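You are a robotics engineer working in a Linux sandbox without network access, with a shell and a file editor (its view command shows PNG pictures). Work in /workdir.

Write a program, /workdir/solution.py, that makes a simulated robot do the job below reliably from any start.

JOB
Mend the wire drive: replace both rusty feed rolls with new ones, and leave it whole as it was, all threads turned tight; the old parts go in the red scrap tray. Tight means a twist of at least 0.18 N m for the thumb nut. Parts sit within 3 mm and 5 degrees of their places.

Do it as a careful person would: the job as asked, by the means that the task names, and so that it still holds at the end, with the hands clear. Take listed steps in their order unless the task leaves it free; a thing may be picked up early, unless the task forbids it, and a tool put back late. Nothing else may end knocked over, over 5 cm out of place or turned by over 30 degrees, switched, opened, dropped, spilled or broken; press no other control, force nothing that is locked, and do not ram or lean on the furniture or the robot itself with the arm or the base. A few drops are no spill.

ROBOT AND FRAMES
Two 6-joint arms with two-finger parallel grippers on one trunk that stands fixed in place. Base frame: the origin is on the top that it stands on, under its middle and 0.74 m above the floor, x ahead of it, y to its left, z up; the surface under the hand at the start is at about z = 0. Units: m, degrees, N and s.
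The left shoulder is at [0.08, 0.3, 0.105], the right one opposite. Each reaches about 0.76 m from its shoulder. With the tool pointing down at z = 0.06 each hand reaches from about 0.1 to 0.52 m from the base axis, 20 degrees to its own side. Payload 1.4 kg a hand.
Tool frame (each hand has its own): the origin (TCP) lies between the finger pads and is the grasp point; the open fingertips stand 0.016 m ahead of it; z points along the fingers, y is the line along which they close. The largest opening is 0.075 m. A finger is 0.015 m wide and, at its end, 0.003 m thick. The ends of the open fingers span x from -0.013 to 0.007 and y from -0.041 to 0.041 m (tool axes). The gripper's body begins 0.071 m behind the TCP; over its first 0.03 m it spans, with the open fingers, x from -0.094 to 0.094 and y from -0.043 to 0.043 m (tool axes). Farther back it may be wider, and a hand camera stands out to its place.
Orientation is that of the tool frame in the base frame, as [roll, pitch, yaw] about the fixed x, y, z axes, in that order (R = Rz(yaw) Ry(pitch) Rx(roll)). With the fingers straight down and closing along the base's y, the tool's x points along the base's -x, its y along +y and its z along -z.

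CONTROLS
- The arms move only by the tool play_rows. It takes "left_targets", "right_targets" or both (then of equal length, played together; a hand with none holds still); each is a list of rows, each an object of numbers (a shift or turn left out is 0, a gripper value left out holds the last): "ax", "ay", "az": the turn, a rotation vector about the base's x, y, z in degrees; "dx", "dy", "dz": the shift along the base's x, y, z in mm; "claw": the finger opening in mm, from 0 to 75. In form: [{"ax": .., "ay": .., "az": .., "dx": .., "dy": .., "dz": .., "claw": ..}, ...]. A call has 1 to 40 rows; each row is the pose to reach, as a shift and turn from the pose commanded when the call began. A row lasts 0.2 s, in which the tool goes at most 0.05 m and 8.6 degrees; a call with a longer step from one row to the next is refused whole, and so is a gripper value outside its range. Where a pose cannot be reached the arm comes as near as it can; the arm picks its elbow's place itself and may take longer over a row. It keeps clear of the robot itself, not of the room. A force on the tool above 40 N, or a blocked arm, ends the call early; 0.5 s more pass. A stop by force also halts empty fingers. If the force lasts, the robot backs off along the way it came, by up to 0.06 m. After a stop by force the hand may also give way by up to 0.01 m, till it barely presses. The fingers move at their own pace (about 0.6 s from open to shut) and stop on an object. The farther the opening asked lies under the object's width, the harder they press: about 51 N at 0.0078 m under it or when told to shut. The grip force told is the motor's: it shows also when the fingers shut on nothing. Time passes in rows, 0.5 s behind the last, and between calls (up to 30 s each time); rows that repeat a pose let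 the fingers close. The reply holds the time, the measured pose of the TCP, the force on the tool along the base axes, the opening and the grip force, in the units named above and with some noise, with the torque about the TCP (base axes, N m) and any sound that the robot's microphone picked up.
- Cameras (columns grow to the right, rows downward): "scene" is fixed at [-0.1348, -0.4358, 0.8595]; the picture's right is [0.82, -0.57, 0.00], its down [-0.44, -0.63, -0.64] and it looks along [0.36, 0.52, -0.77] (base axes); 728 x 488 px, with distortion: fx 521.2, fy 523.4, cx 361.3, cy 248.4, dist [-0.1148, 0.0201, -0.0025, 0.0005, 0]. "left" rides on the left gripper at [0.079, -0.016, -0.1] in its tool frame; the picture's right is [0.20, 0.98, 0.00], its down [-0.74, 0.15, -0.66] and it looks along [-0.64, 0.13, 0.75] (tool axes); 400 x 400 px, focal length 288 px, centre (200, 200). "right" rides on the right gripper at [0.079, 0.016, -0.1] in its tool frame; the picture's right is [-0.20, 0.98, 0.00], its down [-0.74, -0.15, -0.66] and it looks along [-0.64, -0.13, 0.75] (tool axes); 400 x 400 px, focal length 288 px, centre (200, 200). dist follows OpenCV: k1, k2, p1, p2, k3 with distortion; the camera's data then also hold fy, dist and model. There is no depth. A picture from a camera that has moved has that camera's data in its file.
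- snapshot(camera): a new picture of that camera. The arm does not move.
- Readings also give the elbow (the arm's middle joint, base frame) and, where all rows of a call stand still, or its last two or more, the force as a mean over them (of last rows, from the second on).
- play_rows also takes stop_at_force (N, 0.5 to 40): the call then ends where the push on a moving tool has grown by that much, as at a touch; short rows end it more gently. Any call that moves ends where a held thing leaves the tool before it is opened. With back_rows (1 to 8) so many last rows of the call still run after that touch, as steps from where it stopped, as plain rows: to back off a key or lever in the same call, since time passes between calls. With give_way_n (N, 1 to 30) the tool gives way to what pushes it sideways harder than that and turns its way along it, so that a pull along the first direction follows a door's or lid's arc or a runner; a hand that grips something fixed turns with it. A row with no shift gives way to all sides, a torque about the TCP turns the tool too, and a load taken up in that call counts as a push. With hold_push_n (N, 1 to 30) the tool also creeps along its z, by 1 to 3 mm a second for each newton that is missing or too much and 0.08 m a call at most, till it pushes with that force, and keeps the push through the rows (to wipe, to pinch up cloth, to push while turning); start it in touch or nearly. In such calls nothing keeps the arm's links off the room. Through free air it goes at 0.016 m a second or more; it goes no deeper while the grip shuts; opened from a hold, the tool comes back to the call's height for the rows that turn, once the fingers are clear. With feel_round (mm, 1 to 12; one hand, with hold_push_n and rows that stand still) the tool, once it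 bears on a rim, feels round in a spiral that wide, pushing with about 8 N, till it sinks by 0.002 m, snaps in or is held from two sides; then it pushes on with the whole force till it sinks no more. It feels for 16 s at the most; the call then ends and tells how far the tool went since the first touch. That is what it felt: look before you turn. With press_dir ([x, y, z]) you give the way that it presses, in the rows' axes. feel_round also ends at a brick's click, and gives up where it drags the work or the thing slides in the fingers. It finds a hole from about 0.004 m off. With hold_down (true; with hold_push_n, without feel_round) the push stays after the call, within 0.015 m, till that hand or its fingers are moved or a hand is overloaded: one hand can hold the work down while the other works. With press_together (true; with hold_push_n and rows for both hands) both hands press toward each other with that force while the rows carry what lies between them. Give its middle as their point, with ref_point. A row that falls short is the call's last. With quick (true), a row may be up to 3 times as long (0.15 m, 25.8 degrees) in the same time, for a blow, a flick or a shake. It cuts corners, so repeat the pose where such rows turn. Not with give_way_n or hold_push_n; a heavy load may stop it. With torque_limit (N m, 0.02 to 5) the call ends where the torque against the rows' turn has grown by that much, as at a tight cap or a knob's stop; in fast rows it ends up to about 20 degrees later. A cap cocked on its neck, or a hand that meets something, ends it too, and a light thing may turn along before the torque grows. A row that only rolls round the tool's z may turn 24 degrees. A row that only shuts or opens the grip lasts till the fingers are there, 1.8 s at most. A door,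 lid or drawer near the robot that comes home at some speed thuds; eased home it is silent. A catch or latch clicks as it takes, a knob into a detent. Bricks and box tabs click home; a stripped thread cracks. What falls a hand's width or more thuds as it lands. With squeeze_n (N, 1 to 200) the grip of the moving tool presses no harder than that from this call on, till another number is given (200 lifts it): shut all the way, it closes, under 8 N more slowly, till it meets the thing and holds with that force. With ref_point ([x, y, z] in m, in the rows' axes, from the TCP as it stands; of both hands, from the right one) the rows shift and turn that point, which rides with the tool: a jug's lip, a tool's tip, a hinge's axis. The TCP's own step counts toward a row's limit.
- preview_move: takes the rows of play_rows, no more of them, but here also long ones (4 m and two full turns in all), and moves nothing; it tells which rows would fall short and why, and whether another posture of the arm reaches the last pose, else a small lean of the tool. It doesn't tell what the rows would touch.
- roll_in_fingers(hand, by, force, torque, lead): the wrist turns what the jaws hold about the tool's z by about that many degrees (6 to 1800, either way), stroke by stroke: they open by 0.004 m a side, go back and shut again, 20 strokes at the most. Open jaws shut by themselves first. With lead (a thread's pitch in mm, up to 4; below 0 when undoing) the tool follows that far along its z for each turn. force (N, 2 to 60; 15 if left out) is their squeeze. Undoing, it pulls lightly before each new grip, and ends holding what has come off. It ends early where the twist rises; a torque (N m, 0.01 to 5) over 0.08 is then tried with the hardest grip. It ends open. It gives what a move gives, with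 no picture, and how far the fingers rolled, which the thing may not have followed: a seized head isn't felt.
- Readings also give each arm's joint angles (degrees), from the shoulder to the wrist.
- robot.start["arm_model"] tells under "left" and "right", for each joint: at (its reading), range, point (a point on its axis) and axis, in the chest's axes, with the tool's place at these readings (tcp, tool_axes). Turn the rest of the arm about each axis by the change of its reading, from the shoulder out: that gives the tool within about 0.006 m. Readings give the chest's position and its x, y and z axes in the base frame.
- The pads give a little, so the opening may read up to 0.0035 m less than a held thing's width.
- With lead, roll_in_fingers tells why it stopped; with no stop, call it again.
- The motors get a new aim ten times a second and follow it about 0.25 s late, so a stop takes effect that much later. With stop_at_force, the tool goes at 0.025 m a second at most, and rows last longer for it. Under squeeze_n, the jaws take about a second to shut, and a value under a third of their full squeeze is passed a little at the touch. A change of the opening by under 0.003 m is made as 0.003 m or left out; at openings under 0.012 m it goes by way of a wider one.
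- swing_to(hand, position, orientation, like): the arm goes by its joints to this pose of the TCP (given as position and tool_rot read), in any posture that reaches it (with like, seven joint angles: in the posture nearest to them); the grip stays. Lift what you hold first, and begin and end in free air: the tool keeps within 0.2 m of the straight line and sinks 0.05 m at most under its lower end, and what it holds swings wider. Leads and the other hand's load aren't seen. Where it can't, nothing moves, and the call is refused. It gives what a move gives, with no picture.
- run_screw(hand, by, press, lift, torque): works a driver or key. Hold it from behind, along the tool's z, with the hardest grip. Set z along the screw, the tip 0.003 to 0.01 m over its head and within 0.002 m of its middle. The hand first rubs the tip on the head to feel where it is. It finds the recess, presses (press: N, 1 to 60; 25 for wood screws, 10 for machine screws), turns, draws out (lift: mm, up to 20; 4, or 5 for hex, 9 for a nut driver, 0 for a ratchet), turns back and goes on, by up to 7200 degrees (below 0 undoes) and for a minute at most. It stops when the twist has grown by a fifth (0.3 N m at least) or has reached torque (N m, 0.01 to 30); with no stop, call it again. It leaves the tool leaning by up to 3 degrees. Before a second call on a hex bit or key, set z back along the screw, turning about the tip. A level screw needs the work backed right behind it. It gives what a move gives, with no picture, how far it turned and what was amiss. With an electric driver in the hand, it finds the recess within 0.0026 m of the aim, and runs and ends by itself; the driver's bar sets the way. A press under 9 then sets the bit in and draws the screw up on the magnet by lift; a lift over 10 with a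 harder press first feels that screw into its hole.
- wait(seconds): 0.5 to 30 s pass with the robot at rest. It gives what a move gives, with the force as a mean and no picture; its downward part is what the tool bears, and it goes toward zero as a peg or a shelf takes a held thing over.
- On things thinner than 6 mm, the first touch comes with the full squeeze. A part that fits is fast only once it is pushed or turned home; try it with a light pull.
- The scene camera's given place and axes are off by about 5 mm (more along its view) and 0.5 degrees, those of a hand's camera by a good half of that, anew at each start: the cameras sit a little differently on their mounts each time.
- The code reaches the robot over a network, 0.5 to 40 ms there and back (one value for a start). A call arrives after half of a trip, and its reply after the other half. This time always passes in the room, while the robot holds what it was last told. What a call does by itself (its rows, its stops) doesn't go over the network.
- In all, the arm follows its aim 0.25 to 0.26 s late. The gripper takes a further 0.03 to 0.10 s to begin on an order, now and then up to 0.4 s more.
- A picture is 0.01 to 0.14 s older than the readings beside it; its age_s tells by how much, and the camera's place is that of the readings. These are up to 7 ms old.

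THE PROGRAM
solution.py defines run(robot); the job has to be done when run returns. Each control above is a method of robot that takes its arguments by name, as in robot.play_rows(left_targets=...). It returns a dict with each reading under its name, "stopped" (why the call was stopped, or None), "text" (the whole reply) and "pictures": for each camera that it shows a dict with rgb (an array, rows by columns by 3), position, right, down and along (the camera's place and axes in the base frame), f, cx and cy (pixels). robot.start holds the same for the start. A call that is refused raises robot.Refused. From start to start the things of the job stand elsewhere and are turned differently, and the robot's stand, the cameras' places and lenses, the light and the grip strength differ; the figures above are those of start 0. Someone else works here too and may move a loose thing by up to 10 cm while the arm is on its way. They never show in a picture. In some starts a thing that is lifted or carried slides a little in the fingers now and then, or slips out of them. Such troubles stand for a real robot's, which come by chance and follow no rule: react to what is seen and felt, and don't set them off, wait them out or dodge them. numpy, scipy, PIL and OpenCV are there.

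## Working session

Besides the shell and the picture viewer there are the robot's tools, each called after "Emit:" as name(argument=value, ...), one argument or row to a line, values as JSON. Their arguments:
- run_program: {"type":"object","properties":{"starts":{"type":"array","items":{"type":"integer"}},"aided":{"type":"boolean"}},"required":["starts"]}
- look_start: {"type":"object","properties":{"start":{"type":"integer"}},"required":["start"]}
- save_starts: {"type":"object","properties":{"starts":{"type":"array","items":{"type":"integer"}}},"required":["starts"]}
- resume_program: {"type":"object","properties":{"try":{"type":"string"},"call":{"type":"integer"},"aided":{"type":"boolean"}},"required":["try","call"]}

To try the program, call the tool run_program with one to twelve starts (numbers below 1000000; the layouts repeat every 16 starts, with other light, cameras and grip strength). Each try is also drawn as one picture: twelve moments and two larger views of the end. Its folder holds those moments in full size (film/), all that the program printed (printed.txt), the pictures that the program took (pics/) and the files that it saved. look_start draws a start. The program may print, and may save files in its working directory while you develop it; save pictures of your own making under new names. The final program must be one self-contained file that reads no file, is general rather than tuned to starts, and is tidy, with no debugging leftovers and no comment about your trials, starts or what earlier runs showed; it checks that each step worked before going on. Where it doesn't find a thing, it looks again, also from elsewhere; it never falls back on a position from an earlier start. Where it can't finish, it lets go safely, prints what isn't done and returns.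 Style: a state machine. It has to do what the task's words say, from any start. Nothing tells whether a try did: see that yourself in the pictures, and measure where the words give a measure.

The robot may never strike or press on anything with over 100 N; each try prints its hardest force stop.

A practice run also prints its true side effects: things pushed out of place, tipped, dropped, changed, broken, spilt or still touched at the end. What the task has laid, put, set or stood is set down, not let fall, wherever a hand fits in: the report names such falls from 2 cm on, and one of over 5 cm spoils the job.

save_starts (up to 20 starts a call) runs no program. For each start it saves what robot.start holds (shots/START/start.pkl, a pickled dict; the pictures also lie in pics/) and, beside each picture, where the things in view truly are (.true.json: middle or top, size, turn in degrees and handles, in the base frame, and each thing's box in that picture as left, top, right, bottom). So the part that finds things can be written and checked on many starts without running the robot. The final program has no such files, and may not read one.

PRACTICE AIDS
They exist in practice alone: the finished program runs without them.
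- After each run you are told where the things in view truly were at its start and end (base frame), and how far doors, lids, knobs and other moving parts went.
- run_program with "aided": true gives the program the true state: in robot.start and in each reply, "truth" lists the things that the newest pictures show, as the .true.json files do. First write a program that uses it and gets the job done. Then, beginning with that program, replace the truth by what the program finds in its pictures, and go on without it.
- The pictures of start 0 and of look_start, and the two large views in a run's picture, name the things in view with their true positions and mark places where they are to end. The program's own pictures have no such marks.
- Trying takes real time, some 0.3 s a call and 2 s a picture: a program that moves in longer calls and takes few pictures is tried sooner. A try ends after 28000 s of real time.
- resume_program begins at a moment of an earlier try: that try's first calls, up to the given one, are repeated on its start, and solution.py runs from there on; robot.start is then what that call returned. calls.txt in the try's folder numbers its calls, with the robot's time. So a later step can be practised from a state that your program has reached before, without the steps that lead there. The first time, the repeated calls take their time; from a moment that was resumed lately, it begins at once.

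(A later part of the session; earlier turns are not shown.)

```bash
cd /workdir; cat src/50_world.py; sed -n 1,230p src/55_hands.py
```

```text
# ---------------------------------------------------------------------------
# What is known of the workplace
# ---------------------------------------------------------------------------

class Thing:
    """A thing sits on one of its seats, lies loose (at T), is held by an arm, or is missing."""

    def __init__(self, kind, seat=None):
        self.kind, self.seat, self.T = kind, seat, None
        self.rise = 0.0
        self.fast = seat is not None
        self.in_view = False
        self.last_seen = None
        self.fallen = False
        self.slipped = False
        self.in_the_way = False
        self.tried = []

    @property
    def on_drive(self):
        return shifted(self.kind.seats[self.seat], max(self.rise, 0.0) * UP)

    def lose(self, T, fallen=True):
        """The thing is no longer at T.  One that may have fallen must be looked at from several sides."""
        self.T, self.last_seen, self.fallen = None, T, fallen


class Cell:
    """The arms and the things, kept up to date by every picture of a hand camera."""

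    def __init__(self, robot):
        self.robot = robot
        self.arms = [Arm(robot, side) for side in ("left", "right")]
        self.calibration = Calibration(self.arms)
        self.things = [Thing(kind, seat) for kind in (GUARD, NUT, OLD_ROLL) for seat in range(len(kind.seats))]
        self.things += [Thing(kind) for kind in (NEW_ROLL, NEW_ROLL, TRAY, BOARD)]
        self.glimpses, self.overviewed = [], []

    @property
    def drive(self):
        return self.calibration.drive

    @property
    def furniture(self):
        return MAST + [disc(*arm.foot[:2] / MM, 50, 0, 350, BLACK) for arm in self.arms]

    def all(self, *kinds):
        return [thing for thing in self.things if thing.kind in kinds]

    def pose_of(self, thing):
        for arm in self.arms:
            if arm.held is thing:
                return arm.pose @ inv(arm.grip)
        if thing.seat is not None and self.drive is not None:
            return self.drive @ thing.on_drive
        return thing.T

    def resting(self, thing):
        """The thing's pose, raised out of whatever it seems to be sunk into."""
        T = self.pose_of(thing)
        if thing.seat is not None:
            return T
        if thing.kind.radius > 0.03 and tilt_of(T) < 8 and T[2, 3] < 0.02:
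            T = pose(T[:3, 3], turn_z(heading(T[:3, 0])))
        under = [s for other in self.all(TRAY, BOARD) if other is not thing and other.T is not None
                 for s in placed(other.kind.solids, other.T)]
        support = 0.02 - cast(under + [BENCH], flat(T[:3, 3]) + 0.02 * UP, -UP[None])[0][0]
        return shifted(T, max(0.0, min(support, 0.013) - T[2, 3], -apply(T, thing.kind.hull)[:, 2].min()) * UP)

    def missing(self, *kinds):
        return [thing for thing in self.all(*kinds) if self.pose_of(thing) is None]

    def solids(self, but=(), drive=True):
        solids = placed(DRIVE, self.drive) if drive and self.drive is not None else []
        for thing in self.things:
            if thing not in but and self.pose_of(thing) is not None:
                solids += placed(thing.kind.solids, self.pose_of(thing))
        return solids

    def suspected(self):
        """The room that a lost guard may take up: all round where it was, and on top of the drive."""
        solids = []
        for guard in self.missing(GUARD):
            place = flat(guard.last_seen[:3, 3]) if guard.last_seen is not None else None
            if place is not None:
                solids.append(disc(*place[:2] / MM, 190, 0, GUARD.height / MM, YELLOW))
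            if place is not None and gap(place, self.drive[:3, 3]) < 0.16:
                solids += placed(GUARD.solids, self.drive @ shifted(GUARD.seats[0], GUARD.entry * UP))
        return solids

    def obstacles(self, but=()):
        """Till the drive is found, the whole bench is taken to be as high as the drive."""
        bench = BENCH if self.drive is not None else BENCH.moved(pose(0.155 * UP))
        robot = MAST + [solid for arm in self.arms for solid in placed(ROUND_FOOT, pose(arm.foot))]
        return self.solids([*but] + [arm.held for arm in self.arms]) + self.suspected() + robot + [bench]

    def behind(self, points):
        """How far points reach into the room behind the drive, which is not surveyed and so is shunned."""
        x, y, z = np.moveaxis(points - (self.drive[:3, 3] if self.drive is not None else AHEAD), -1, 0)
        return np.maximum(np.minimum(x - 0.4 * z - 0.16, 0.38 - np.abs(y)).max(-1), 0)

    def rate(self, arm, goals, opening, but=(), margin=0.0):
        """The cost of tool poses among all that is known."""
        goals, hull = np.asarray(goals), hand_hull(arm.mount, opening)
        return rate(arm, goals, hull, self.obstacles(but), margin) + self.behind(apply_all(goals, hull)) / 0.02

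    # Pictures

    def visible(self, arm, picture, points, but=()):
        """Which of the points the picture shows, unhidden and from near enough."""
        camera = arm.camera
        seen = apply(inv(camera), points)
        depth = cast(self.solids(but), camera[:3, 3], points - camera[:3, 3])[0]
        near = (seen[:, 2] > 0.03) & (np.linalg.norm(seen, axis=1) < 0.45)
        return picture.shows(picture.project(seen)) & near & (depth > 0.98)

    def sight(self, arm, picture, kind):
        return Sight(picture, arm.camera, kind, self.solids() + self.furniture)

    def look(self, arm):
        """Takes a picture and brings everything in it up to date."""
        picture = arm.picture()
        self.calibration.fade(arm)
        if self.drive is None:
            self.notice_drive(arm, picture)
        if self.drive is not None:
            if arm.held:
                self.measure_grip(arm, picture)
            self.measure_drive(arm, picture)
            for thing in self.things:
                if thing.T is not None:
                    self.follow(arm, picture, thing)
            for kind in (GUARD, TRAY, BOARD, NEW_ROLL, OLD_ROLL, NUT):
                if self.missing(kind) and not any(thing.fallen for thing in self.missing(kind)):
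                    self.notice(arm, picture, kind)
        return picture

    def assembly(self):
        seated = [thing for thing in self.things if thing.seat is not None]
        return seated, DRIVE + [s for t in seated for s in placed(t.kind.solids, t.on_drive)]

    def notice_drive(self, arm, picture):
        """Tries the drive's model on the largest yellow patches of this picture and of the scene camera's."""
        solids = self.assembly()[1]
        top = pose((GUARD_SEAT * MM + GUARD.top) * UP)
        for T in patches(picture, arm.camera, GUARD, top[2, 3])[:2] + self.overviewed[:1]:
            if not self.visible(arm, picture, apply(T, GUARD.hull)).any():
                continue
            guesses = [pose(flat(T[:3, 3]), T[:3, :3] @ turn_z(flip)) for flip in (0, 180)]
            fits = [fit_among(picture, arm.camera, solids, guess,
                              self.calibration.expect(arm, guess)[1] + spread(8, 3, top), [], 3) for guess in guesses]
            fit = max(fits, key=lambda fit: fit.count)
            note("notice drive", T[:3, 3] / MM, "%.2f %.0f" % (fit.agreement, fit.count), "other %.2f %.0f" % min((f.agreement, f.count) for f in fits))  # DBG
            if fit.agreement > 0.68 and fit.count > 150:
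                seen = arm.camera @ fit.T
                self.calibration.suppose(pose(flat(seen[:3, 3]), turn_z(heading(seen[:3, 0]))),
                                         spread(np.array([100, 100, 1.5]), np.array([0.1, 0.1, 20])))
                self.calibration.learn(arm, fit)
                return
            self.glimpses.append((GUARD, apply(T, GUARD.top * UP)))

    def measure_drive(self, arm, picture):
        seated, solids = self.assembly()
        arm.sees_drive = False
        marks = np.array([s.frame[:3, 3] for s in placed(solids, self.drive)])
        if self.visible(arm, picture, marks + 0.03 * UP, self.things).sum() < 4:
            return
        cov = self.calibration.expect(arm, self.drive)[1] + spread(1, 0.3, inv(self.drive) @ arm.pose)
        fit = fit_among(picture, arm.camera, solids, self.drive, cov, self.solids(seated, drive=False),
                       3 if np.trace(cov[3:, 3:]) > np.radians(2) ** 2 else 1)
        before = inv(self.drive) @ arm.pose  # DBG
        if fit.agreement > (0.54 if fit.count > 120 else 0.6) and fit.count > 40:
            self.calibration.learn(arm, fit)
            arm.sees_drive = True
        note("drive %.2f %.0f" % (fit.agreement, fit.count), "jump", mmdeg(unsmall(inv(before) @ inv(self.drive) @ arm.pose)))  # DBG
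        keep(arm, picture, "drive", solids, fit)  # DBG

    def measure_grip(self, arm, picture):
        """Measures how the held thing sits in the fingers.  Close over its seat a nut is lost in its own shadow."""
        thing = arm.held
        place = (inv(self.drive) @ self.pose_of(thing))[:3, 3]
        if thing.kind is NUT and min(np.linalg.norm(place - seat[:3, 3]) for seat in NUT.seats) < 0.022:
            return
        cov = spread(np.array([3, 0.7, 3]), np.array([1.5, 6, 2]), arm.grip @ pose(PINCH))
        fit = fit_among(picture, arm.camera, thing.kind.solids, self.pose_of(thing), cov, self.solids([thing]))
        thing.in_view = fit.agreement > 0.55
        note("grip %.2f %.0f" % (fit.agreement, fit.count), mmdeg(unsmall(inv(arm.grip @ pose(PINCH)) @ arm.grip @ arm.mount @ fit.T @ arm.grip @ pose(PINCH))))  # DBG
        keep(arm, picture, "grip", thing.kind.solids, fit)  # DBG
        if thing.in_view:
            arm.grip = inv(arm.mount @ fit.T)

    def locate(self, arm, picture, thing, T, doubt, least):
        """The thing's pose near T, or None.

        A thing that is about level is taken to lie level unless the picture clearly says otherwise.
        A mere glimpse shows that a known thing is there, but does not change its pose.
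        The steel rim of a new roll on edge hardly shows against the bench.
        """
        kind, others, camera = thing.kind, self.solids([thing]), arm.camera

        def fit(guess, turns, searches):
            cov = spread(np.array([doubt, doubt, 6]), np.array(turns), pose(kind.top / 2 * UP))
            return fit_among(picture, camera, kind.solids, guess, cov, others, searches)

        if tilt_of(T) > 45:
            best = fit(T, [4, 4, 4], 2)
            least *= 0.6 if kind is NEW_ROLL else 1.0
        else:
            best = fit(pose(T[:3, 3] if kind in PARTS else flat(T[:3, 3]), turn_z(heading(T[:3, 0]))), [1, 1, 5], 2)
            for guess in (T, camera @ best.T) if kind in PARTS else ():
                askew = fit(guess, [4, 4, 4] if kind is GUARD else [15, 15, 1], 1)
                if (askew.agreement > best.agreement + 0.05 and askew.count > max(best.count, 25)
                        and (3 if kind is GUARD else 7) < tilt_of(camera @ askew.T) < 45):
                    best = askew
        seen = camera @ best.T
        note("locate", kind.name, "%.2f %.0f" % (best.agreement, best.count), against_truth(self, kind, seen))  # DBG
        keep(arm, picture, kind.name, kind.solids, best)  # DBG
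        if best.agreement < least or best.count < 10 or apply(seen, kind.hull)[:, 2].min() < -0.022:
            return None
        return seen if best.count > 20 or thing.T is None else thing.T

    def follow(self, arm, picture, thing):
        """Measures a loose thing anew.  It counts as missing if its place is in plain view and bare.

        Of a guard that is being reached for, a sleeve is enough to go by.
        The board may have been placed from a mere corner of it, so it is also tried where its colour shows.
        """
        kind, points = thing.kind, apply(thing.T, thing.kind.hull)
        shown = self.visible(arm, picture, points + 2 * MM * UP, [thing]).mean()
        enough = 0.08 if kind is GUARD and thing.tried else 0.4
        guesses = [thing.T] + (patches(picture, arm.camera, kind, kind.top)[:1] if kind is BOARD else [])
        poses = (self.locate(arm, picture, thing, guess, 8, kind.plain) for guess in guesses if shown > enough)
        T = next((T for T in poses if T is not None), None)
        thing.in_view = T is not None
        if thing.in_view:
            thing.T = T
        elif shown > 0.8 and np.linalg.norm(thing.T[:3, 3] - arm.camera[:3, 3]) < 0.3:
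            thing.lose(thing.T, fallen=kind is GUARD or tilt_of(thing.T) > 20 or thing.in_the_way)

    def is_new(self, kind, point):
        """Whether a thing seen there is neither a known one, nor the bore of a roll, nor a part of the robot."""
        known = [(self.pose_of(thing), 1.5 * kind.radius) for thing in self.all(kind)]
        known += [(roll.T, 0.01) for roll in self.all(OLD_ROLL, NEW_ROLL) if kind is NUT]
        return (all(T is None or gap(T[:3, 3], point) > apart for T, apart in known)
                and all(s.distance(point + 0.01 * UP) > 0.016 * (kind is NUT) for s in self.furniture))

    def notice(self, arm, picture, kind):
        """Finds missing things that lie level on the bench.  A large one must be in the picture as a whole."""
        for T in patches(picture, arm.camera, kind, kind.top)[:4]:
            missing, top = self.missing(kind), apply(T, kind.top * UP)
            if (missing and self.is_new(kind, T[:3, 3])
                    and self.visible(arm, picture, top[None], self.all(TRAY, BOARD))[0]):
                T = self.locate(arm, picture, missing[0], T, 10, kind.plain + 0.05)
                if T is None or kind in (TRAY, GUARD) and picture.shows(
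                        picture.project(apply(inv(arm.camera) @ T, kind.hull))).mean() < 0.75:
                    self.glimpses.append((kind, top))
                elif self.is_new(kind, T[:3, 3]):
                    self.found(missing[0], T)

    def found(self, thing, T):
        """The guard looks the same from both ends, and is taken to have turned the least."""
        if thing.kind is GUARD and T[:3, 1] @ thing.last_seen[:3, 1] < 0:
            T = T @ pose(axes=turn_z(180))
        thing.T, thing.in_view, thing.fallen = T, True, False
        thing.in_the_way = thing.kind in PARTS and apply(T, thing.kind.hull)[:, 2].max() > 0.072

    def overview(self, kind, height):
        """Where the scene camera shows something of the kind's colour and size."""
        picture = Picture(self.robot.snapshot(camera="scene")["pictures"]["scene"])
        self.overviewed = patches(picture, picture.given, kind, height)[:4]
        return [apply(T, kind.top * UP) for T in self.overviewed]


# ---------------------------------------------------------------------------
# Moving about, searching, taking and setting down
# ---------------------------------------------------------------------------

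GRID = np.array([(x, y, 0.0) for x in np.arange(0.06, 0.53, 0.04) for y in np.arange(-0.6, 0.61, 0.04)])
AROUND = np.array([(x, y, 0.0) for x in (-1, 1) for y in (-1, 1)])
# Where a point is to show in a hand's picture (right and down, in focal lengths): at best, and if need be.
AIMS = ([(0, -0.3)], [(0, -0.52), (-0.42, -0.35), (0.42, -0.35), (0, 0)])
OPEN = 0.075
SQUEEZE = 50
AWKWARD = 12


class Hands:
    """Works with one arm at a time; the other rests aside."""

    def __init__(self, cell):
        self.cell = cell
        self.working = None

    def rest_pose(self, arm):
        yaw = 45 * np.sign(arm.foot[1])
        return pose(arm.foot + turn_z(yaw) @ [0.28, 0, 0.22], downward(yaw, 20))

    def rest(self):
        if self.working:
            self.travel(self.working, self.rest_pose(self.working))
        self.working = None

    def travel(self, arm, goal, opening=None):
        if self.working is not arm:
            self.rest()
        self.working = arm
        arm.forget_aim()
        hull = hand_hull(arm.mount, max(arm.width, opening or 0))
        if arm.held:
            hull = np.vstack([hull, apply(inv(arm.grip), arm.held.kind.hull)])
        end, aside = arm.solve([goal, self.rest_pose(arm)], arm.chain.home)[0]
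        routes = [arm.posture, end], [arm.posture, aside, end]
        for give, stops, slant in itertools.product((0.0, 3 * MM), routes, (0.0, 0.8)):
            legs = [find_way(arm, a, b, hull, self.cell.obstacles(), give, slant) for a, b in zip(stops, stops[1:])]
            if all(leg is not None for leg in legs):
                return arm.go(np.vstack([arm.posture, *legs]), opening)
        raise Trouble("there is no free way for the %s hand" % arm.side)

    # Searching

    def viewpoints(self, arm, point, aims, but, side, radius):
        """Tool poses that have the point at one of the aims in the picture, and the cost of each."""
        goals, costs = [], []
        for yaw, lean, distance, aim in itertools.product(range(0, 360, 20), (-15, 0, 15, 30), (0.2, 0.25, 0.32), aims):
            axes = downward(yaw, lean)
            ray = axes @ arm.mount[:3, :3] @ unit(np.array([*aim, 1]))
            goals.append(pose(point - distance * ray - axes @ arm.mount[:3, 3], axes))
            costs.append(8 * distance + 50 * max(3.3 * radius - distance, 0) + lean / 40
                         + (0 if side is None else abs(wrap(yaw - side)) / 20))
        goals, costs = np.array(goals), np.array(costs) + 0.5 * (arm is not self.working)
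        for near in point + 0.01 * (UP + AROUND):
            costs += 2.5 * (cast(self.cell.solids(but), near, (goals @ arm.mount)[:, :3, 3] - near)[0] < 1)
        costs[goals[:, 2, 3] < 0.075] = np.inf
        return goals, costs + self.cell.rate(arm, goals, OPEN, margin=0.02)

    def view(self, point, arms=None, but=(), side=None, radius=0.0):
        """Looks at a point and a radius round it, toward the heading side if given.  Gives the arm and its picture."""
        best = (np.inf, None, None)
        for aims in AIMS:
            for arm in arms or self.cell.arms:
                goals, costs = self.viewpoints(arm, point, aims, but, side, radius)
                if costs.min() < best[0]:
                    best = (costs.min(), arm, goals[costs.argmin()])
            if best[0] < AWKWARD:
                break
        if best[1] is None:
            return None, None
        self.travel(best[1], best[2], None if best[1].held else OPEN)
        return best[1], self.cell.look(best[1])

    def sweep(self, kind, height, near, first=(), radius=0.0):
        """Looks wherever the kind's colour has shown, then all over the bench from the point near outward.

        Yields the arm and its picture at each stop.
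        """
        cell = self.cell
        self.rest()
        hints, tried = [*first, *cell.overview(kind, height)], []
        unseen = np.array(sorted(GRID + height * UP, key=lambda point: gap(point, near)))
        unseen = unseen[np.all([s.distance(unseen) > 0 for s in cell.solids() + cell.furniture], axis=0)]
        cell.glimpses = []
        while len(unseen):
            hints = [point for seen, point in cell.glimpses if seen is kind] + hints
            hints = [p for p in hints if cell.is_new(kind, p) and all(gap(p, q) > 0.02 for q in tried)]
            cell.glimpses = []
            point, unseen = (hints[0], unseen) if hints else (unseen[0], unseen[1:])
            tried.append(point)
            note("search", kind.name, point / MM, len(hints), len(unseen))  # DBG
            arm, picture = self.view(point, radius=radius)
            if arm:
                if len(unseen):
                    unseen = unseen[~np.all([cell.visible(arm, picture, unseen + 0.02 * d) for d in AROUND], axis=0)]
                yield arm, picture

    def examine(self, thing, point):
        """Looks at a patch from three sides.  If it is the missing thing, that is found."""
        cell, kind = self.cell, thing.kind
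        arms, side, sights = None, None, []
        for off in (70, -70, 0):
            arm, picture = self.view(point, arms, side=side)
            if arm is None or thing.T is not None:
                return
            sights.append(cell.sight(arm, picture, kind))
            if arms is None:
                arms, front = [arm], heading(arm.pose[:3, 1]) - 90
                nearby = [blob for blob in sights[0].blobs() if gap(blob, point) < 0.02 + kind.radius]
                point = min(nearby, key=lambda blob: gap(blob, point), default=point)
            side = front + off
        T = recognise(sights, kind, point, [(cell.drive @ seat)[:3, 3] for seat in NUT.seats])
        if T is not None and cell.is_new(kind, apply(T, kind.middle)):
            cell.found(thing, T)

    def find(self, thing):
        """Searches for a missing thing, first under the place where it was last seen.  True if it is found."""
        cell, kind = self.cell, thing.kind
        count, examined = len(cell.missing(kind)), []
        lost = thing.last_seen is not None and kind in PARTS
        near = flat((cell.drive if thing.last_seen is None else thing.last_seen)[:3, 3])
        under = near + (0.3 - cast(cell.solids() + [BENCH], near + 0.3 * UP, -UP[None])[0][0] + kind.top / 2) * UP
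        for arm, picture in self.sweep(kind, kind.top, near, [under] if lost else [], kind.radius):
            for point in sorted(cell.sight(arm, picture, kind).blobs() if lost else [], key=lambda p: gap(p, near)):
                if (len(cell.missing(kind)) == count and on_bench(point) and cell.is_new(kind, point)
                        and all(gap(point, other) > 0.02 for other in examined)):
                    examined.append(point)
                    self.examine(thing, point)
            if len(cell.missing(kind)) < count:
                return True
        return False

    # Taking

    def vain(self, thing, arm, goals):
        """The cost of tool poses for being near those that have been tried on a thing in vain."""
        return sum(4 * np.exp(-np.linalg.norm((goals - goal) * [1.5, 1.5, 1.5, 30], axis=(1, 2)) ** 2)
                   for hand, goal in thing.tried if hand is arm)

    def choose_grip(self, thing, options):
        """The best arm and grip for a thing, from options (arm, cost, grips).

        Grips that roll the hand, those from which the camera can't see the thing, and those tried in vain, are shunned.
        For a loose thing, none is better than a very awkward one.
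        """
        cell, kind, T = self.cell, thing.kind, self.cell.resting(thing)
        top = flat(apply(T, kind.middle)) + (apply(T, kind.hull)[:, 2].max() + 1 * MM) * UP
        best = (np.inf, None, None)
        for arm, cost, grips in options:
            grips = np.array([grip for grip in grips if (T @ grip)[2, 2] < -0.64 and abs((T @ grip)[2, 1]) < 0.6])
            if cost < best[0] and len(grips):
                goals = T @ grips
                costs = cost + cell.rate(arm, goals, span(kind, grips[0]) + SLACK, [thing])
                costs += (goals[:, 2, 1] / 0.25) ** 2
                costs += 3 * (cast(cell.solids([thing]), top, (goals @ arm.mount)[:, :3, 3] + 0.03 * UP - top)[0] < 1)
                costs += self.vain(thing, arm, goals)
                costs[(costs > cost + AWKWARD) & (thing.seat is None)] = np.inf
                if costs.min() < best[0]:
                    best = (costs.min(), arm, grips[costs.argmin()])
        note("grip for", kind.name, best[0], best[1] and (best[1].side, "rel lean %.0f" % angle_between(best[2][:3, 2], -UP), "world lean %.0f" % angle_between((T @ best[2])[:3, 2], -UP), "heading %.0f" % (heading((T @ best[2])[:3, 1]) - 90), span(kind, best[2])))  # DBG
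        return best[1:]

    def hover(self, arm, where, offset, tolerance):
        """Brings the tool to that offset from where(), looking and correcting till it is there."""
        for _ in range(5):
            arm.line(shifted(where(), offset))
            if arm.lag[2] > 0.012:
                raise Trouble("something is in the way of the %s hand" % arm.side)
            arm.steady(tolerance / 2)
            self.cell.look(arm)
            error = where()[:3, 3] + offset - arm.pose[:3, 3]
            note("hover error", error / MM, angle_between(where()[:3, 2], arm.pose[:3, 2]))  # DBG
            miss = max(np.linalg.norm(error[:2]) / tolerance, abs(error[2]) / (3 * MM))
            if miss < 1:
                return
        if miss > 2:
            raise Trouble("the %s hand does not get to its place" % arm.side)

    def reach_for(self, thing, arm, grip):
        """Brings the open fingers round a thing, from above and square to the line along which they close.

        The hand follows the thing's tilt as that is measured anew, as far as there is room.
        """
        cell, kind = self.cell, thing.kind
        first = cell.pose_of(thing)
        goal, arm.span = first @ grip, span(kind, grip)
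        thing.tried.append((arm, goal))

        def where():
            T = cell.pose_of(thing)
            if T is None or gap(T[:3, 3], first[:3, 3]) > 0.015:
                raise Trouble("the %s is not where it was" % kind.name)
            if kind is not GUARD:
                T = pose(T[:3, 3], turn_between(first[:3, 2], T[:3, 2]) @ first[:3, :3])
            ways = np.array([T @ grip, shifted(goal, apply(T, kind.middle) - apply(first, kind.middle))])
            resting = pose((cell.resting(thing) - T)[:3, 3]) @ ways[:1 if kind is GUARD else 2]
            fits = clearance(resting, hand_hull(arm.mount, arm.span + SLACK), cell.obstacles([thing]))[0] > -3 * MM
            if not fits.any():
                raise Trouble("there is less room round the %s than it seemed" % kind.name)
            return ways[fits.argmax()]

        away = unit(UP - goal[2, 1] * goal[:3, 1])
        clear = apply(first, kind.hull)[:, 2].max() - apply(goal, TIP_CORNERS)[:, 2].min() + 6 * MM
        stops = np.array([shifted(goal, clear * away + more * UP) for more in np.arange(0.025, 0.15, 0.01)])
        room = clearance(stops, hand_hull(arm.mount, OPEN), cell.obstacles([thing]))[0]
        miss = arm.solve(stops, arm.chain.home)[1]
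        self.travel(arm, stops[(np.minimum(room, 6 * MM) - 0.5 * np.maximum(miss - 1 * MM, 0)).argmax()], OPEN)
        cell.look(arm)
        if thing.T is not None and not thing.in_view or thing.seat is not None and not arm.sees_drive:
            raise Trouble("the %s can't be made out" % kind.name)
        arm.stay(claw=arm.span + SLACK)
        self.hover(arm, where, clear * away, 1.5 * MM)
        arm.line(where(), 0.008)
        note("down lag", arm.lag / MM)  # DBG
        arm.steady(1 * MM, 1 * MM, 3)
        note("down lag then", arm.lag / MM)  # DBG
        if arm.lag[2] > 4 * MM:
            raise Trouble("the fingers do not get down beside the %s" % kind.name)

    def close_on(self, arm, thing):
        arm.stay(claw=0, squeeze_n=SQUEEZE)
        arm.stay(2)
        if not arm.grips:
            note("width", arm.width)  # DBG
            raise Trouble("the fingers did not get the %s" % thing.kind.name)
```

```bash
cd /workdir; sed -n 230,502p src/55_hands.py
```

```text
    def comes_off(self, arm):
        """Pulls lightly on the gripped part.  If it stays, the pull is taken off again."""
        level = arm.pose[2, 3]
        arm.shift(9 * MM * UP)
        note("pull from z %.1f" % (level / MM), "rose %.1f" % ((arm.pose[2, 3] - level) / MM), "lag", arm.lag / MM, arm.width)  # DBG
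        if arm.pose[2, 3] - level > 2.5 * MM:
            return True
        arm.shift(-9 * MM * UP)
        return False

    def lift(self, arm, thing, height, grip):
        """Lifts the gripped thing straight up.  A round thing's frame is turned to face the hand."""
        yaw = min(thing.kind.yaws, key=lambda yaw: abs(wrap(heading(grip[:3, 1]) - 90 - yaw)))
        arm.held, arm.grip = thing, pose(axes=turn_z(-yaw)) @ grip
        thing.seat, thing.T, thing.rise, thing.tried = None, None, 0.0, []
        thing.fast = thing.in_the_way = thing.slipped = False
        if arm.rise(height, 4 * MM) < height - 0.012:
            raise Trouble("the %s can't be lifted clear" % thing.kind.name)
        note("lifted lag", arm.lag / MM, arm.width)  # DBG
        self.cell.look(arm)

    def pick_up(self, thing, arm, grip):
        """Grips and lifts a thing.  A loose one that is not as it seemed will be looked at anew."""
        try:
            self.reach_for(thing, arm, grip)
            self.close_on(arm, thing)
        except Trouble:
            if thing.T is not None:
                thing.lose(thing.T)
            raise
        height = thing.kind.entry + 0.025 if thing.seat is not None or thing.in_the_way else 0.03
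        self.lift(arm, thing, height, inv(self.cell.pose_of(thing)) @ arm.pose)

    def useful_grip(self, thing, use):
        """The best arm and grip for a thing, where use(arm, lean) is the cost of putting it to its use."""
        kind = thing.kind
        return self.choose_grip(thing, [
            (arm, use(arm, lean) + abs(lean - 10) / 50, [grasp(kind, yaw, lean) for yaw in kind.yaws])
            for arm, lean in itertools.product(self.cell.arms, kind.leans)])

    def makeshift_grip(self, thing):
        return self.choose_grip(thing, [(arm, max(lean - 30, 0) / 10 + lean / 50, grips)
                                        for lean, grips in makeshift_grips(thing.kind) for arm in self.cell.arms])

    def take(self, thing, use):
        """Takes a thing with a grip that suits its use.

        If there is still none after a closer look, the thing is first laid where and how one can.
        """
        cell, kind = self.cell, thing.kind
        for attempt in range(8):
            arm, grip = self.useful_grip(thing, use)
            if arm:
                self.pick_up(thing, arm, grip)
                return arm
            if attempt % 2:
                self.move(thing, use)
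            else:
                self.view(apply(cell.pose_of(thing), kind.middle), but=[thing], radius=kind.radius)
            if cell.missing(kind) and not self.find(cell.missing(kind)[0]) or cell.pose_of(thing) is None:
                break
        raise Trouble("the %s can't be taken as it is needed" % kind.name)

    def move(self, thing, use=None):
        """Lays a thing on a free spot, as upright as can be.

        If it is hemmed in, a neighbour is moved instead; failing that, it is dragged into the open.
        """
        cell = self.cell
        middle = apply(cell.pose_of(thing), thing.kind.middle)
        apart = {other: min(s.distance(middle) for s in placed(other.kind.solids, other.T))
                 for other in cell.all(*PARTS) if other is not thing and other.T is not None}
        for mover in [thing] + sorted((other for other in apart if apart[other] < 0.07), key=apart.get):
            arm, grip = self.makeshift_grip(mover)
            if arm:
                self.pick_up(mover, arm, grip)
                return self.park(arm, use if mover is thing else None)
        self.drag(thing)

    def choose_drag(self, thing):
        """The best arm to drag a thing, the pose of its shut fingers on the thing, and the way to go."""
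        cell = self.cell
        points, solids = apply(cell.resting(thing), thing.kind.hull), cell.solids([thing]) + cell.furniture
        level = points[:, 2].max()
        upper = points[points[:, 2] > level - 0.01]
        middle, best = upper.mean(0), (np.inf, None, None, None)

        def room(places):
            return np.min([s.distance(places, under=False).min(-1) for s in solids], axis=0)

        for out, share, arm in itertools.product(range(0, 360, 20), (0.2, 0.55), cell.arms):
            way = turn_z(out) @ [0.06, 0, 0]
            if thing.seat is None and room(points + way / 3) > min(room(points), 0.0) and on_bench(middle + 1.5 * way):
                spot = flat(middle + share * (upper[(upper @ way).argmax()] - middle)) + level * UP
                goals = np.array([touch(spot, turn(np.radians(slant) * unit(np.cross(UP, way))) @ downward(yaw))
                                  for slant in (0, 15, 25, 35, 45) for yaw in range(0, 360, 20)])
                spare = room(apply_all(goals, hand_hull(arm.mount, 0.0)))
                costs = cell.rate(arm, pose(way) @ goals, 0.0, [thing]) + self.vain(thing, arm, goals)
                costs += 3 * share + 4 * np.exp(-spare / 0.008) + 4 * np.exp(-room(points + way) / 0.03)
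                costs[(spare < 5 * MM) | (arm.solve(goals, arm.chain.home)[1] > 0.3 * MM)] = np.inf
                if costs.min() < best[0]:
                    best = (costs.min(), arm, goals[costs.argmin()], way)
        note("drag", thing.kind.name, best[0], best[1] and (best[1].side, best[2][:3, 3] / MM, best[2][:3, 2] * 100, heading(-best[2][:3, 0]), best[3] / MM))  # DBG
        if best[1] is None:
            thing.tried = []
            raise Trouble("no hand can get at the %s" % thing.kind.name)
        return best[1:]

    def drag(self, thing):
        """Reaches in over a loose thing, presses lightly on it with the shut fingertips, and draws it out."""
        cell, T = self.cell, thing.T
        arm, goal, way = self.choose_drag(thing)
        thing.tried.append((arm, goal))
        self.travel(arm, shifted(goal, way + 0.035 * UP), OPEN)
        cell.look(arm)
        if thing.T is None or gap(thing.T[:3, 3], T[:3, 3]) > 0.015:
            raise Trouble("the %s is not where it was" % thing.kind.name)
        over = shifted(goal, (thing.T - T)[:3, 3] + 7 * MM * UP)
        arm.stay(claw=0, squeeze_n=SQUEEZE)
        arm.line(shifted(over, way))
        arm.steady(2 * MM)
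        try:
            arm.line(over, 0.01)
            arm.steady(1 * MM, tries=2)
            self.lower(arm, 0.018, 6 * MM)
        finally:
            thing.lose(shifted(T, way))
            arm.shift(way, 0.006)
        arm.relax()
        arm.rise(0.04)

    def back_off(self, arm):
        """Draws the hand up out of trouble, with its part if it still has that and the part comes free."""
        cell, thing = self.cell, arm.held
        T, arm.held = thing and cell.pose_of(thing), None
        arm.relax()
        if thing:
            arm.stay(3, claw=0)
            seats = [k for k, seat in enumerate(thing.kind.seats)
                     if np.linalg.norm((cell.drive @ seat - T)[:3, 3] * [1, 1, 0.4]) < 6 * MM]
            if arm.width < 5 * MM:
                thing.lose(T)
                thing.slipped = True
            elif seats and not self.comes_off(arm):
                thing.seat, thing.rise = seats[0], T[2, 3] - (cell.drive @ thing.kind.seats[seats[0]])[2, 3]
            else:
                arm.held, arm.span = thing, arm.width + 1 * MM
        if not arm.held:
            arm.stay(claw=min(arm.width + SLACK, OPEN))
        arm.rise(np.clip(0.2 - arm.pose[2, 3], 0.0, 0.04))
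        cell.look(arm)

    # Setting down

    def placing(self, arm, kind, grip, T, but=(), yaws=None):
        """The cost of the best turn in which a thing can be brought to T, and that turn."""
        turns = [pose(axes=turn_z(yaw)) for yaw in yaws or kind.yaws]
        costs = self.cell.rate(arm, [T @ Z @ grip for Z in turns], kind.opening, but)
        return costs.min(), turns[costs.argmin()]

    def lower(self, arm, depth, press=3 * MM, step=3 * MM):
        """Goes down till the tool trails its aim by press more than in free air.  False if it met nothing."""
        floor, free = arm.pose[2, 3] - depth, np.inf
        while arm.pose[2, 3] > floor:
            arm.shift(-step * UP)
            note("lower z %.1f" % (arm.pose[2, 3] / MM), "lag", arm.lag / MM, "F", arm.reply[arm.side + "_contact_force"])  # DBG
            free = min(free, arm.lag[2])
            if arm.lag[2] - free > press:
                return True
            if arm.lag[2] - free < 1 * MM:
                arm.correct(0.5 * MM, np.inf)
        return False

    def open_up(self, arm, kind):
        arm.stay(claw=arm.span + SLACK)
        arm.rise(kind.height - kind.tips_at + 0.015)

    def let_go(self, arm, seat=None):
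        """Takes the pressure off, opens the fingers and draws them up.  A thing set down askew will topple."""
        thing, T = arm.held, self.cell.pose_of(arm.held)
        arm.relax()
        thing.seat, thing.T, thing.tried = seat, T if seat is None else None, []
        if seat is None and tilt_of(T) > 20:
            thing.lose(T)
        arm.held = None
        self.open_up(arm, thing.kind)

    def set_down(self, arm, where):
        """Sets the held thing down at the pose where()."""
        self.travel(arm, shifted(where() @ arm.grip, 0.04 * UP))
        self.cell.look(arm)
        arm.line(shifted(where() @ arm.grip, 0.01 * UP))
        arm.steady(2 * MM)
        if not self.lower(arm, 0.025):
            raise Trouble("there is nothing to set the %s on" % arm.held.kind.name)
        note("set down at", self.cell.pose_of(arm.held)[:3, 3] / MM)  # DBG
        self.let_go(arm)
        self.cell.look(arm)

    def empty(self):
        """Lowers what a hand still holds onto whatever lies under it."""
        for arm in self.cell.arms:
            if arm.held and self.lower(arm, arm.pose[2, 3]):
                self.let_go(arm)

    def free_places(self, arm, kind):
        """Poses on the bench where a thing would lie free, x about away from the arm, and the cost of each."""
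        cell = self.cell
        spots = np.vstack([GRID, GRID + [0.02, 0.02, 0]])
        places = np.array([pose(spot, turn_z(heading(spot - arm.foot) + off))
                           for spot in spots if gap(spot, arm.foot) < 0.55 for off in (-95, -70, -35, 0, 35, 70, 95)])
        points = apply_all(places, kind.outline)
        room = np.min([s.distance(points).min(1) for s in cell.obstacles()[:-1]], axis=0)
        inside = np.minimum(0.6 - np.abs(points[..., 1]), np.minimum(points[..., 0] - 0.1, 0.5 - points[..., 0])).min(1)
        free = (room > 0.012) & (inside > 0) & (cell.behind(points) == 0)
        taken_here = np.linalg.norm((places[free, :3, 3] - arm.pose[:3, 3])[:, :2], axis=1) < kind.radius
        return places[free], 4 * np.exp(-room[free] / 0.035) + np.exp(-inside[free] / 0.04) + 4 * taken_here

    def stances(self, arm):
        """The ways in which the held thing could stand on a place, the hand facing along x; the most upright first."""
        kind = arm.held.kind
        yield pose(axes=turn_z(min((0, 180), key=lambda yaw: abs(wrap(heading(arm.grip[:3, 1]) - 90 - yaw)))))
        leaning = [pose(axes=downward(0, lean) @ arm.grip[:3, :3].T) for lean in (-40, -33, -25, -10, 10, 25, 35, 43)]
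        for T in sorted(leaning, key=tilt_of):
            yield shifted(T, -flat(apply(T, kind.middle)) - apply(T, kind.hull)[:, 2].min() * UP)

    def fetching(self, arm, places, fetchers):
        """The cost of taking the held thing up again from each place."""
        kind, costs = arm.held.kind, np.full(len(places), np.inf)
        for hand, lean, later in fetchers:
            turns = [0 if hand is arm or kind is GUARD else heading(T[:3, 3] - hand.foot) - heading(T[:3, 0])
                     for T in places]
            goals = [T @ grasp(kind, yaw, lean) for T, yaw in zip(places, turns)]
            costs = np.minimum(costs, later + self.cell.rate(hand, goals, kind.opening))
        return costs

    def choose_place(self, arm, use):
        """Where and how to lay the held thing so that it can be taken again for its use."""
        cell, kind = self.cell, arm.held.kind
        places, costs = self.free_places(arm, kind)
        fetchers = [(hand, lean, use(hand, lean)) for hand in cell.arms for lean in kind.leans] if use else []
        fetchers = [fetcher for fetcher in fetchers if fetcher[2] < np.inf]
        reach = [np.linalg.norm(places[:, :3, 3] - hand.foot, axis=1) for hand, _, _ in fetchers or [(arm, 0, 0)]]
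        for stance in self.stances(arm):
            if (stance @ arm.grip)[2, 2] < -0.6:
                goals = places @ stance @ arm.grip
                laying = costs + cell.rate(arm, goals, arm.span + SLACK, margin=-3 * MM) + self.vain(arm.held, arm, goals)
                order = [k for k in np.argsort(laying + (np.min(reach, axis=0) / 0.4) ** 6) if laying[k] < np.inf]
                for_use = fetchers and not tilt_of(stance)
                for some in np.array_split(order, len(order) // 200 + 1) if order else ():
                    later = self.fetching(arm, places[some] @ stance, fetchers) if for_use else 0
                    if (laying[some] + later).min() < np.inf:
                        return places[some[(laying[some] + later).argmin()]], stance
                if order:
                    return places[order[0]], stance
        raise Trouble("there is no free spot for the %s" % kind.name)

    def park(self, arm, use=None):
        """Sets the held thing down on a free spot."""
        cell, kind = self.cell, arm.held.kind
        place, stance = self.choose_place(arm, use)
        arm.held.tried.append((arm, place @ stance @ arm.grip))
        note("park", kind.name, place[:3, 3] / MM, heading(place[:3, 0]), "tilt %.0f" % tilt_of(stance))  # DBG

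        def where():
            if min(s.distance(apply(place, kind.outline)).min() for s in cell.obstacles()[:-1]) < 4 * MM:
                raise Trouble("the spot for the %s is not free" % kind.name)
            return place @ stance

        self.set_down(arm, where)
```

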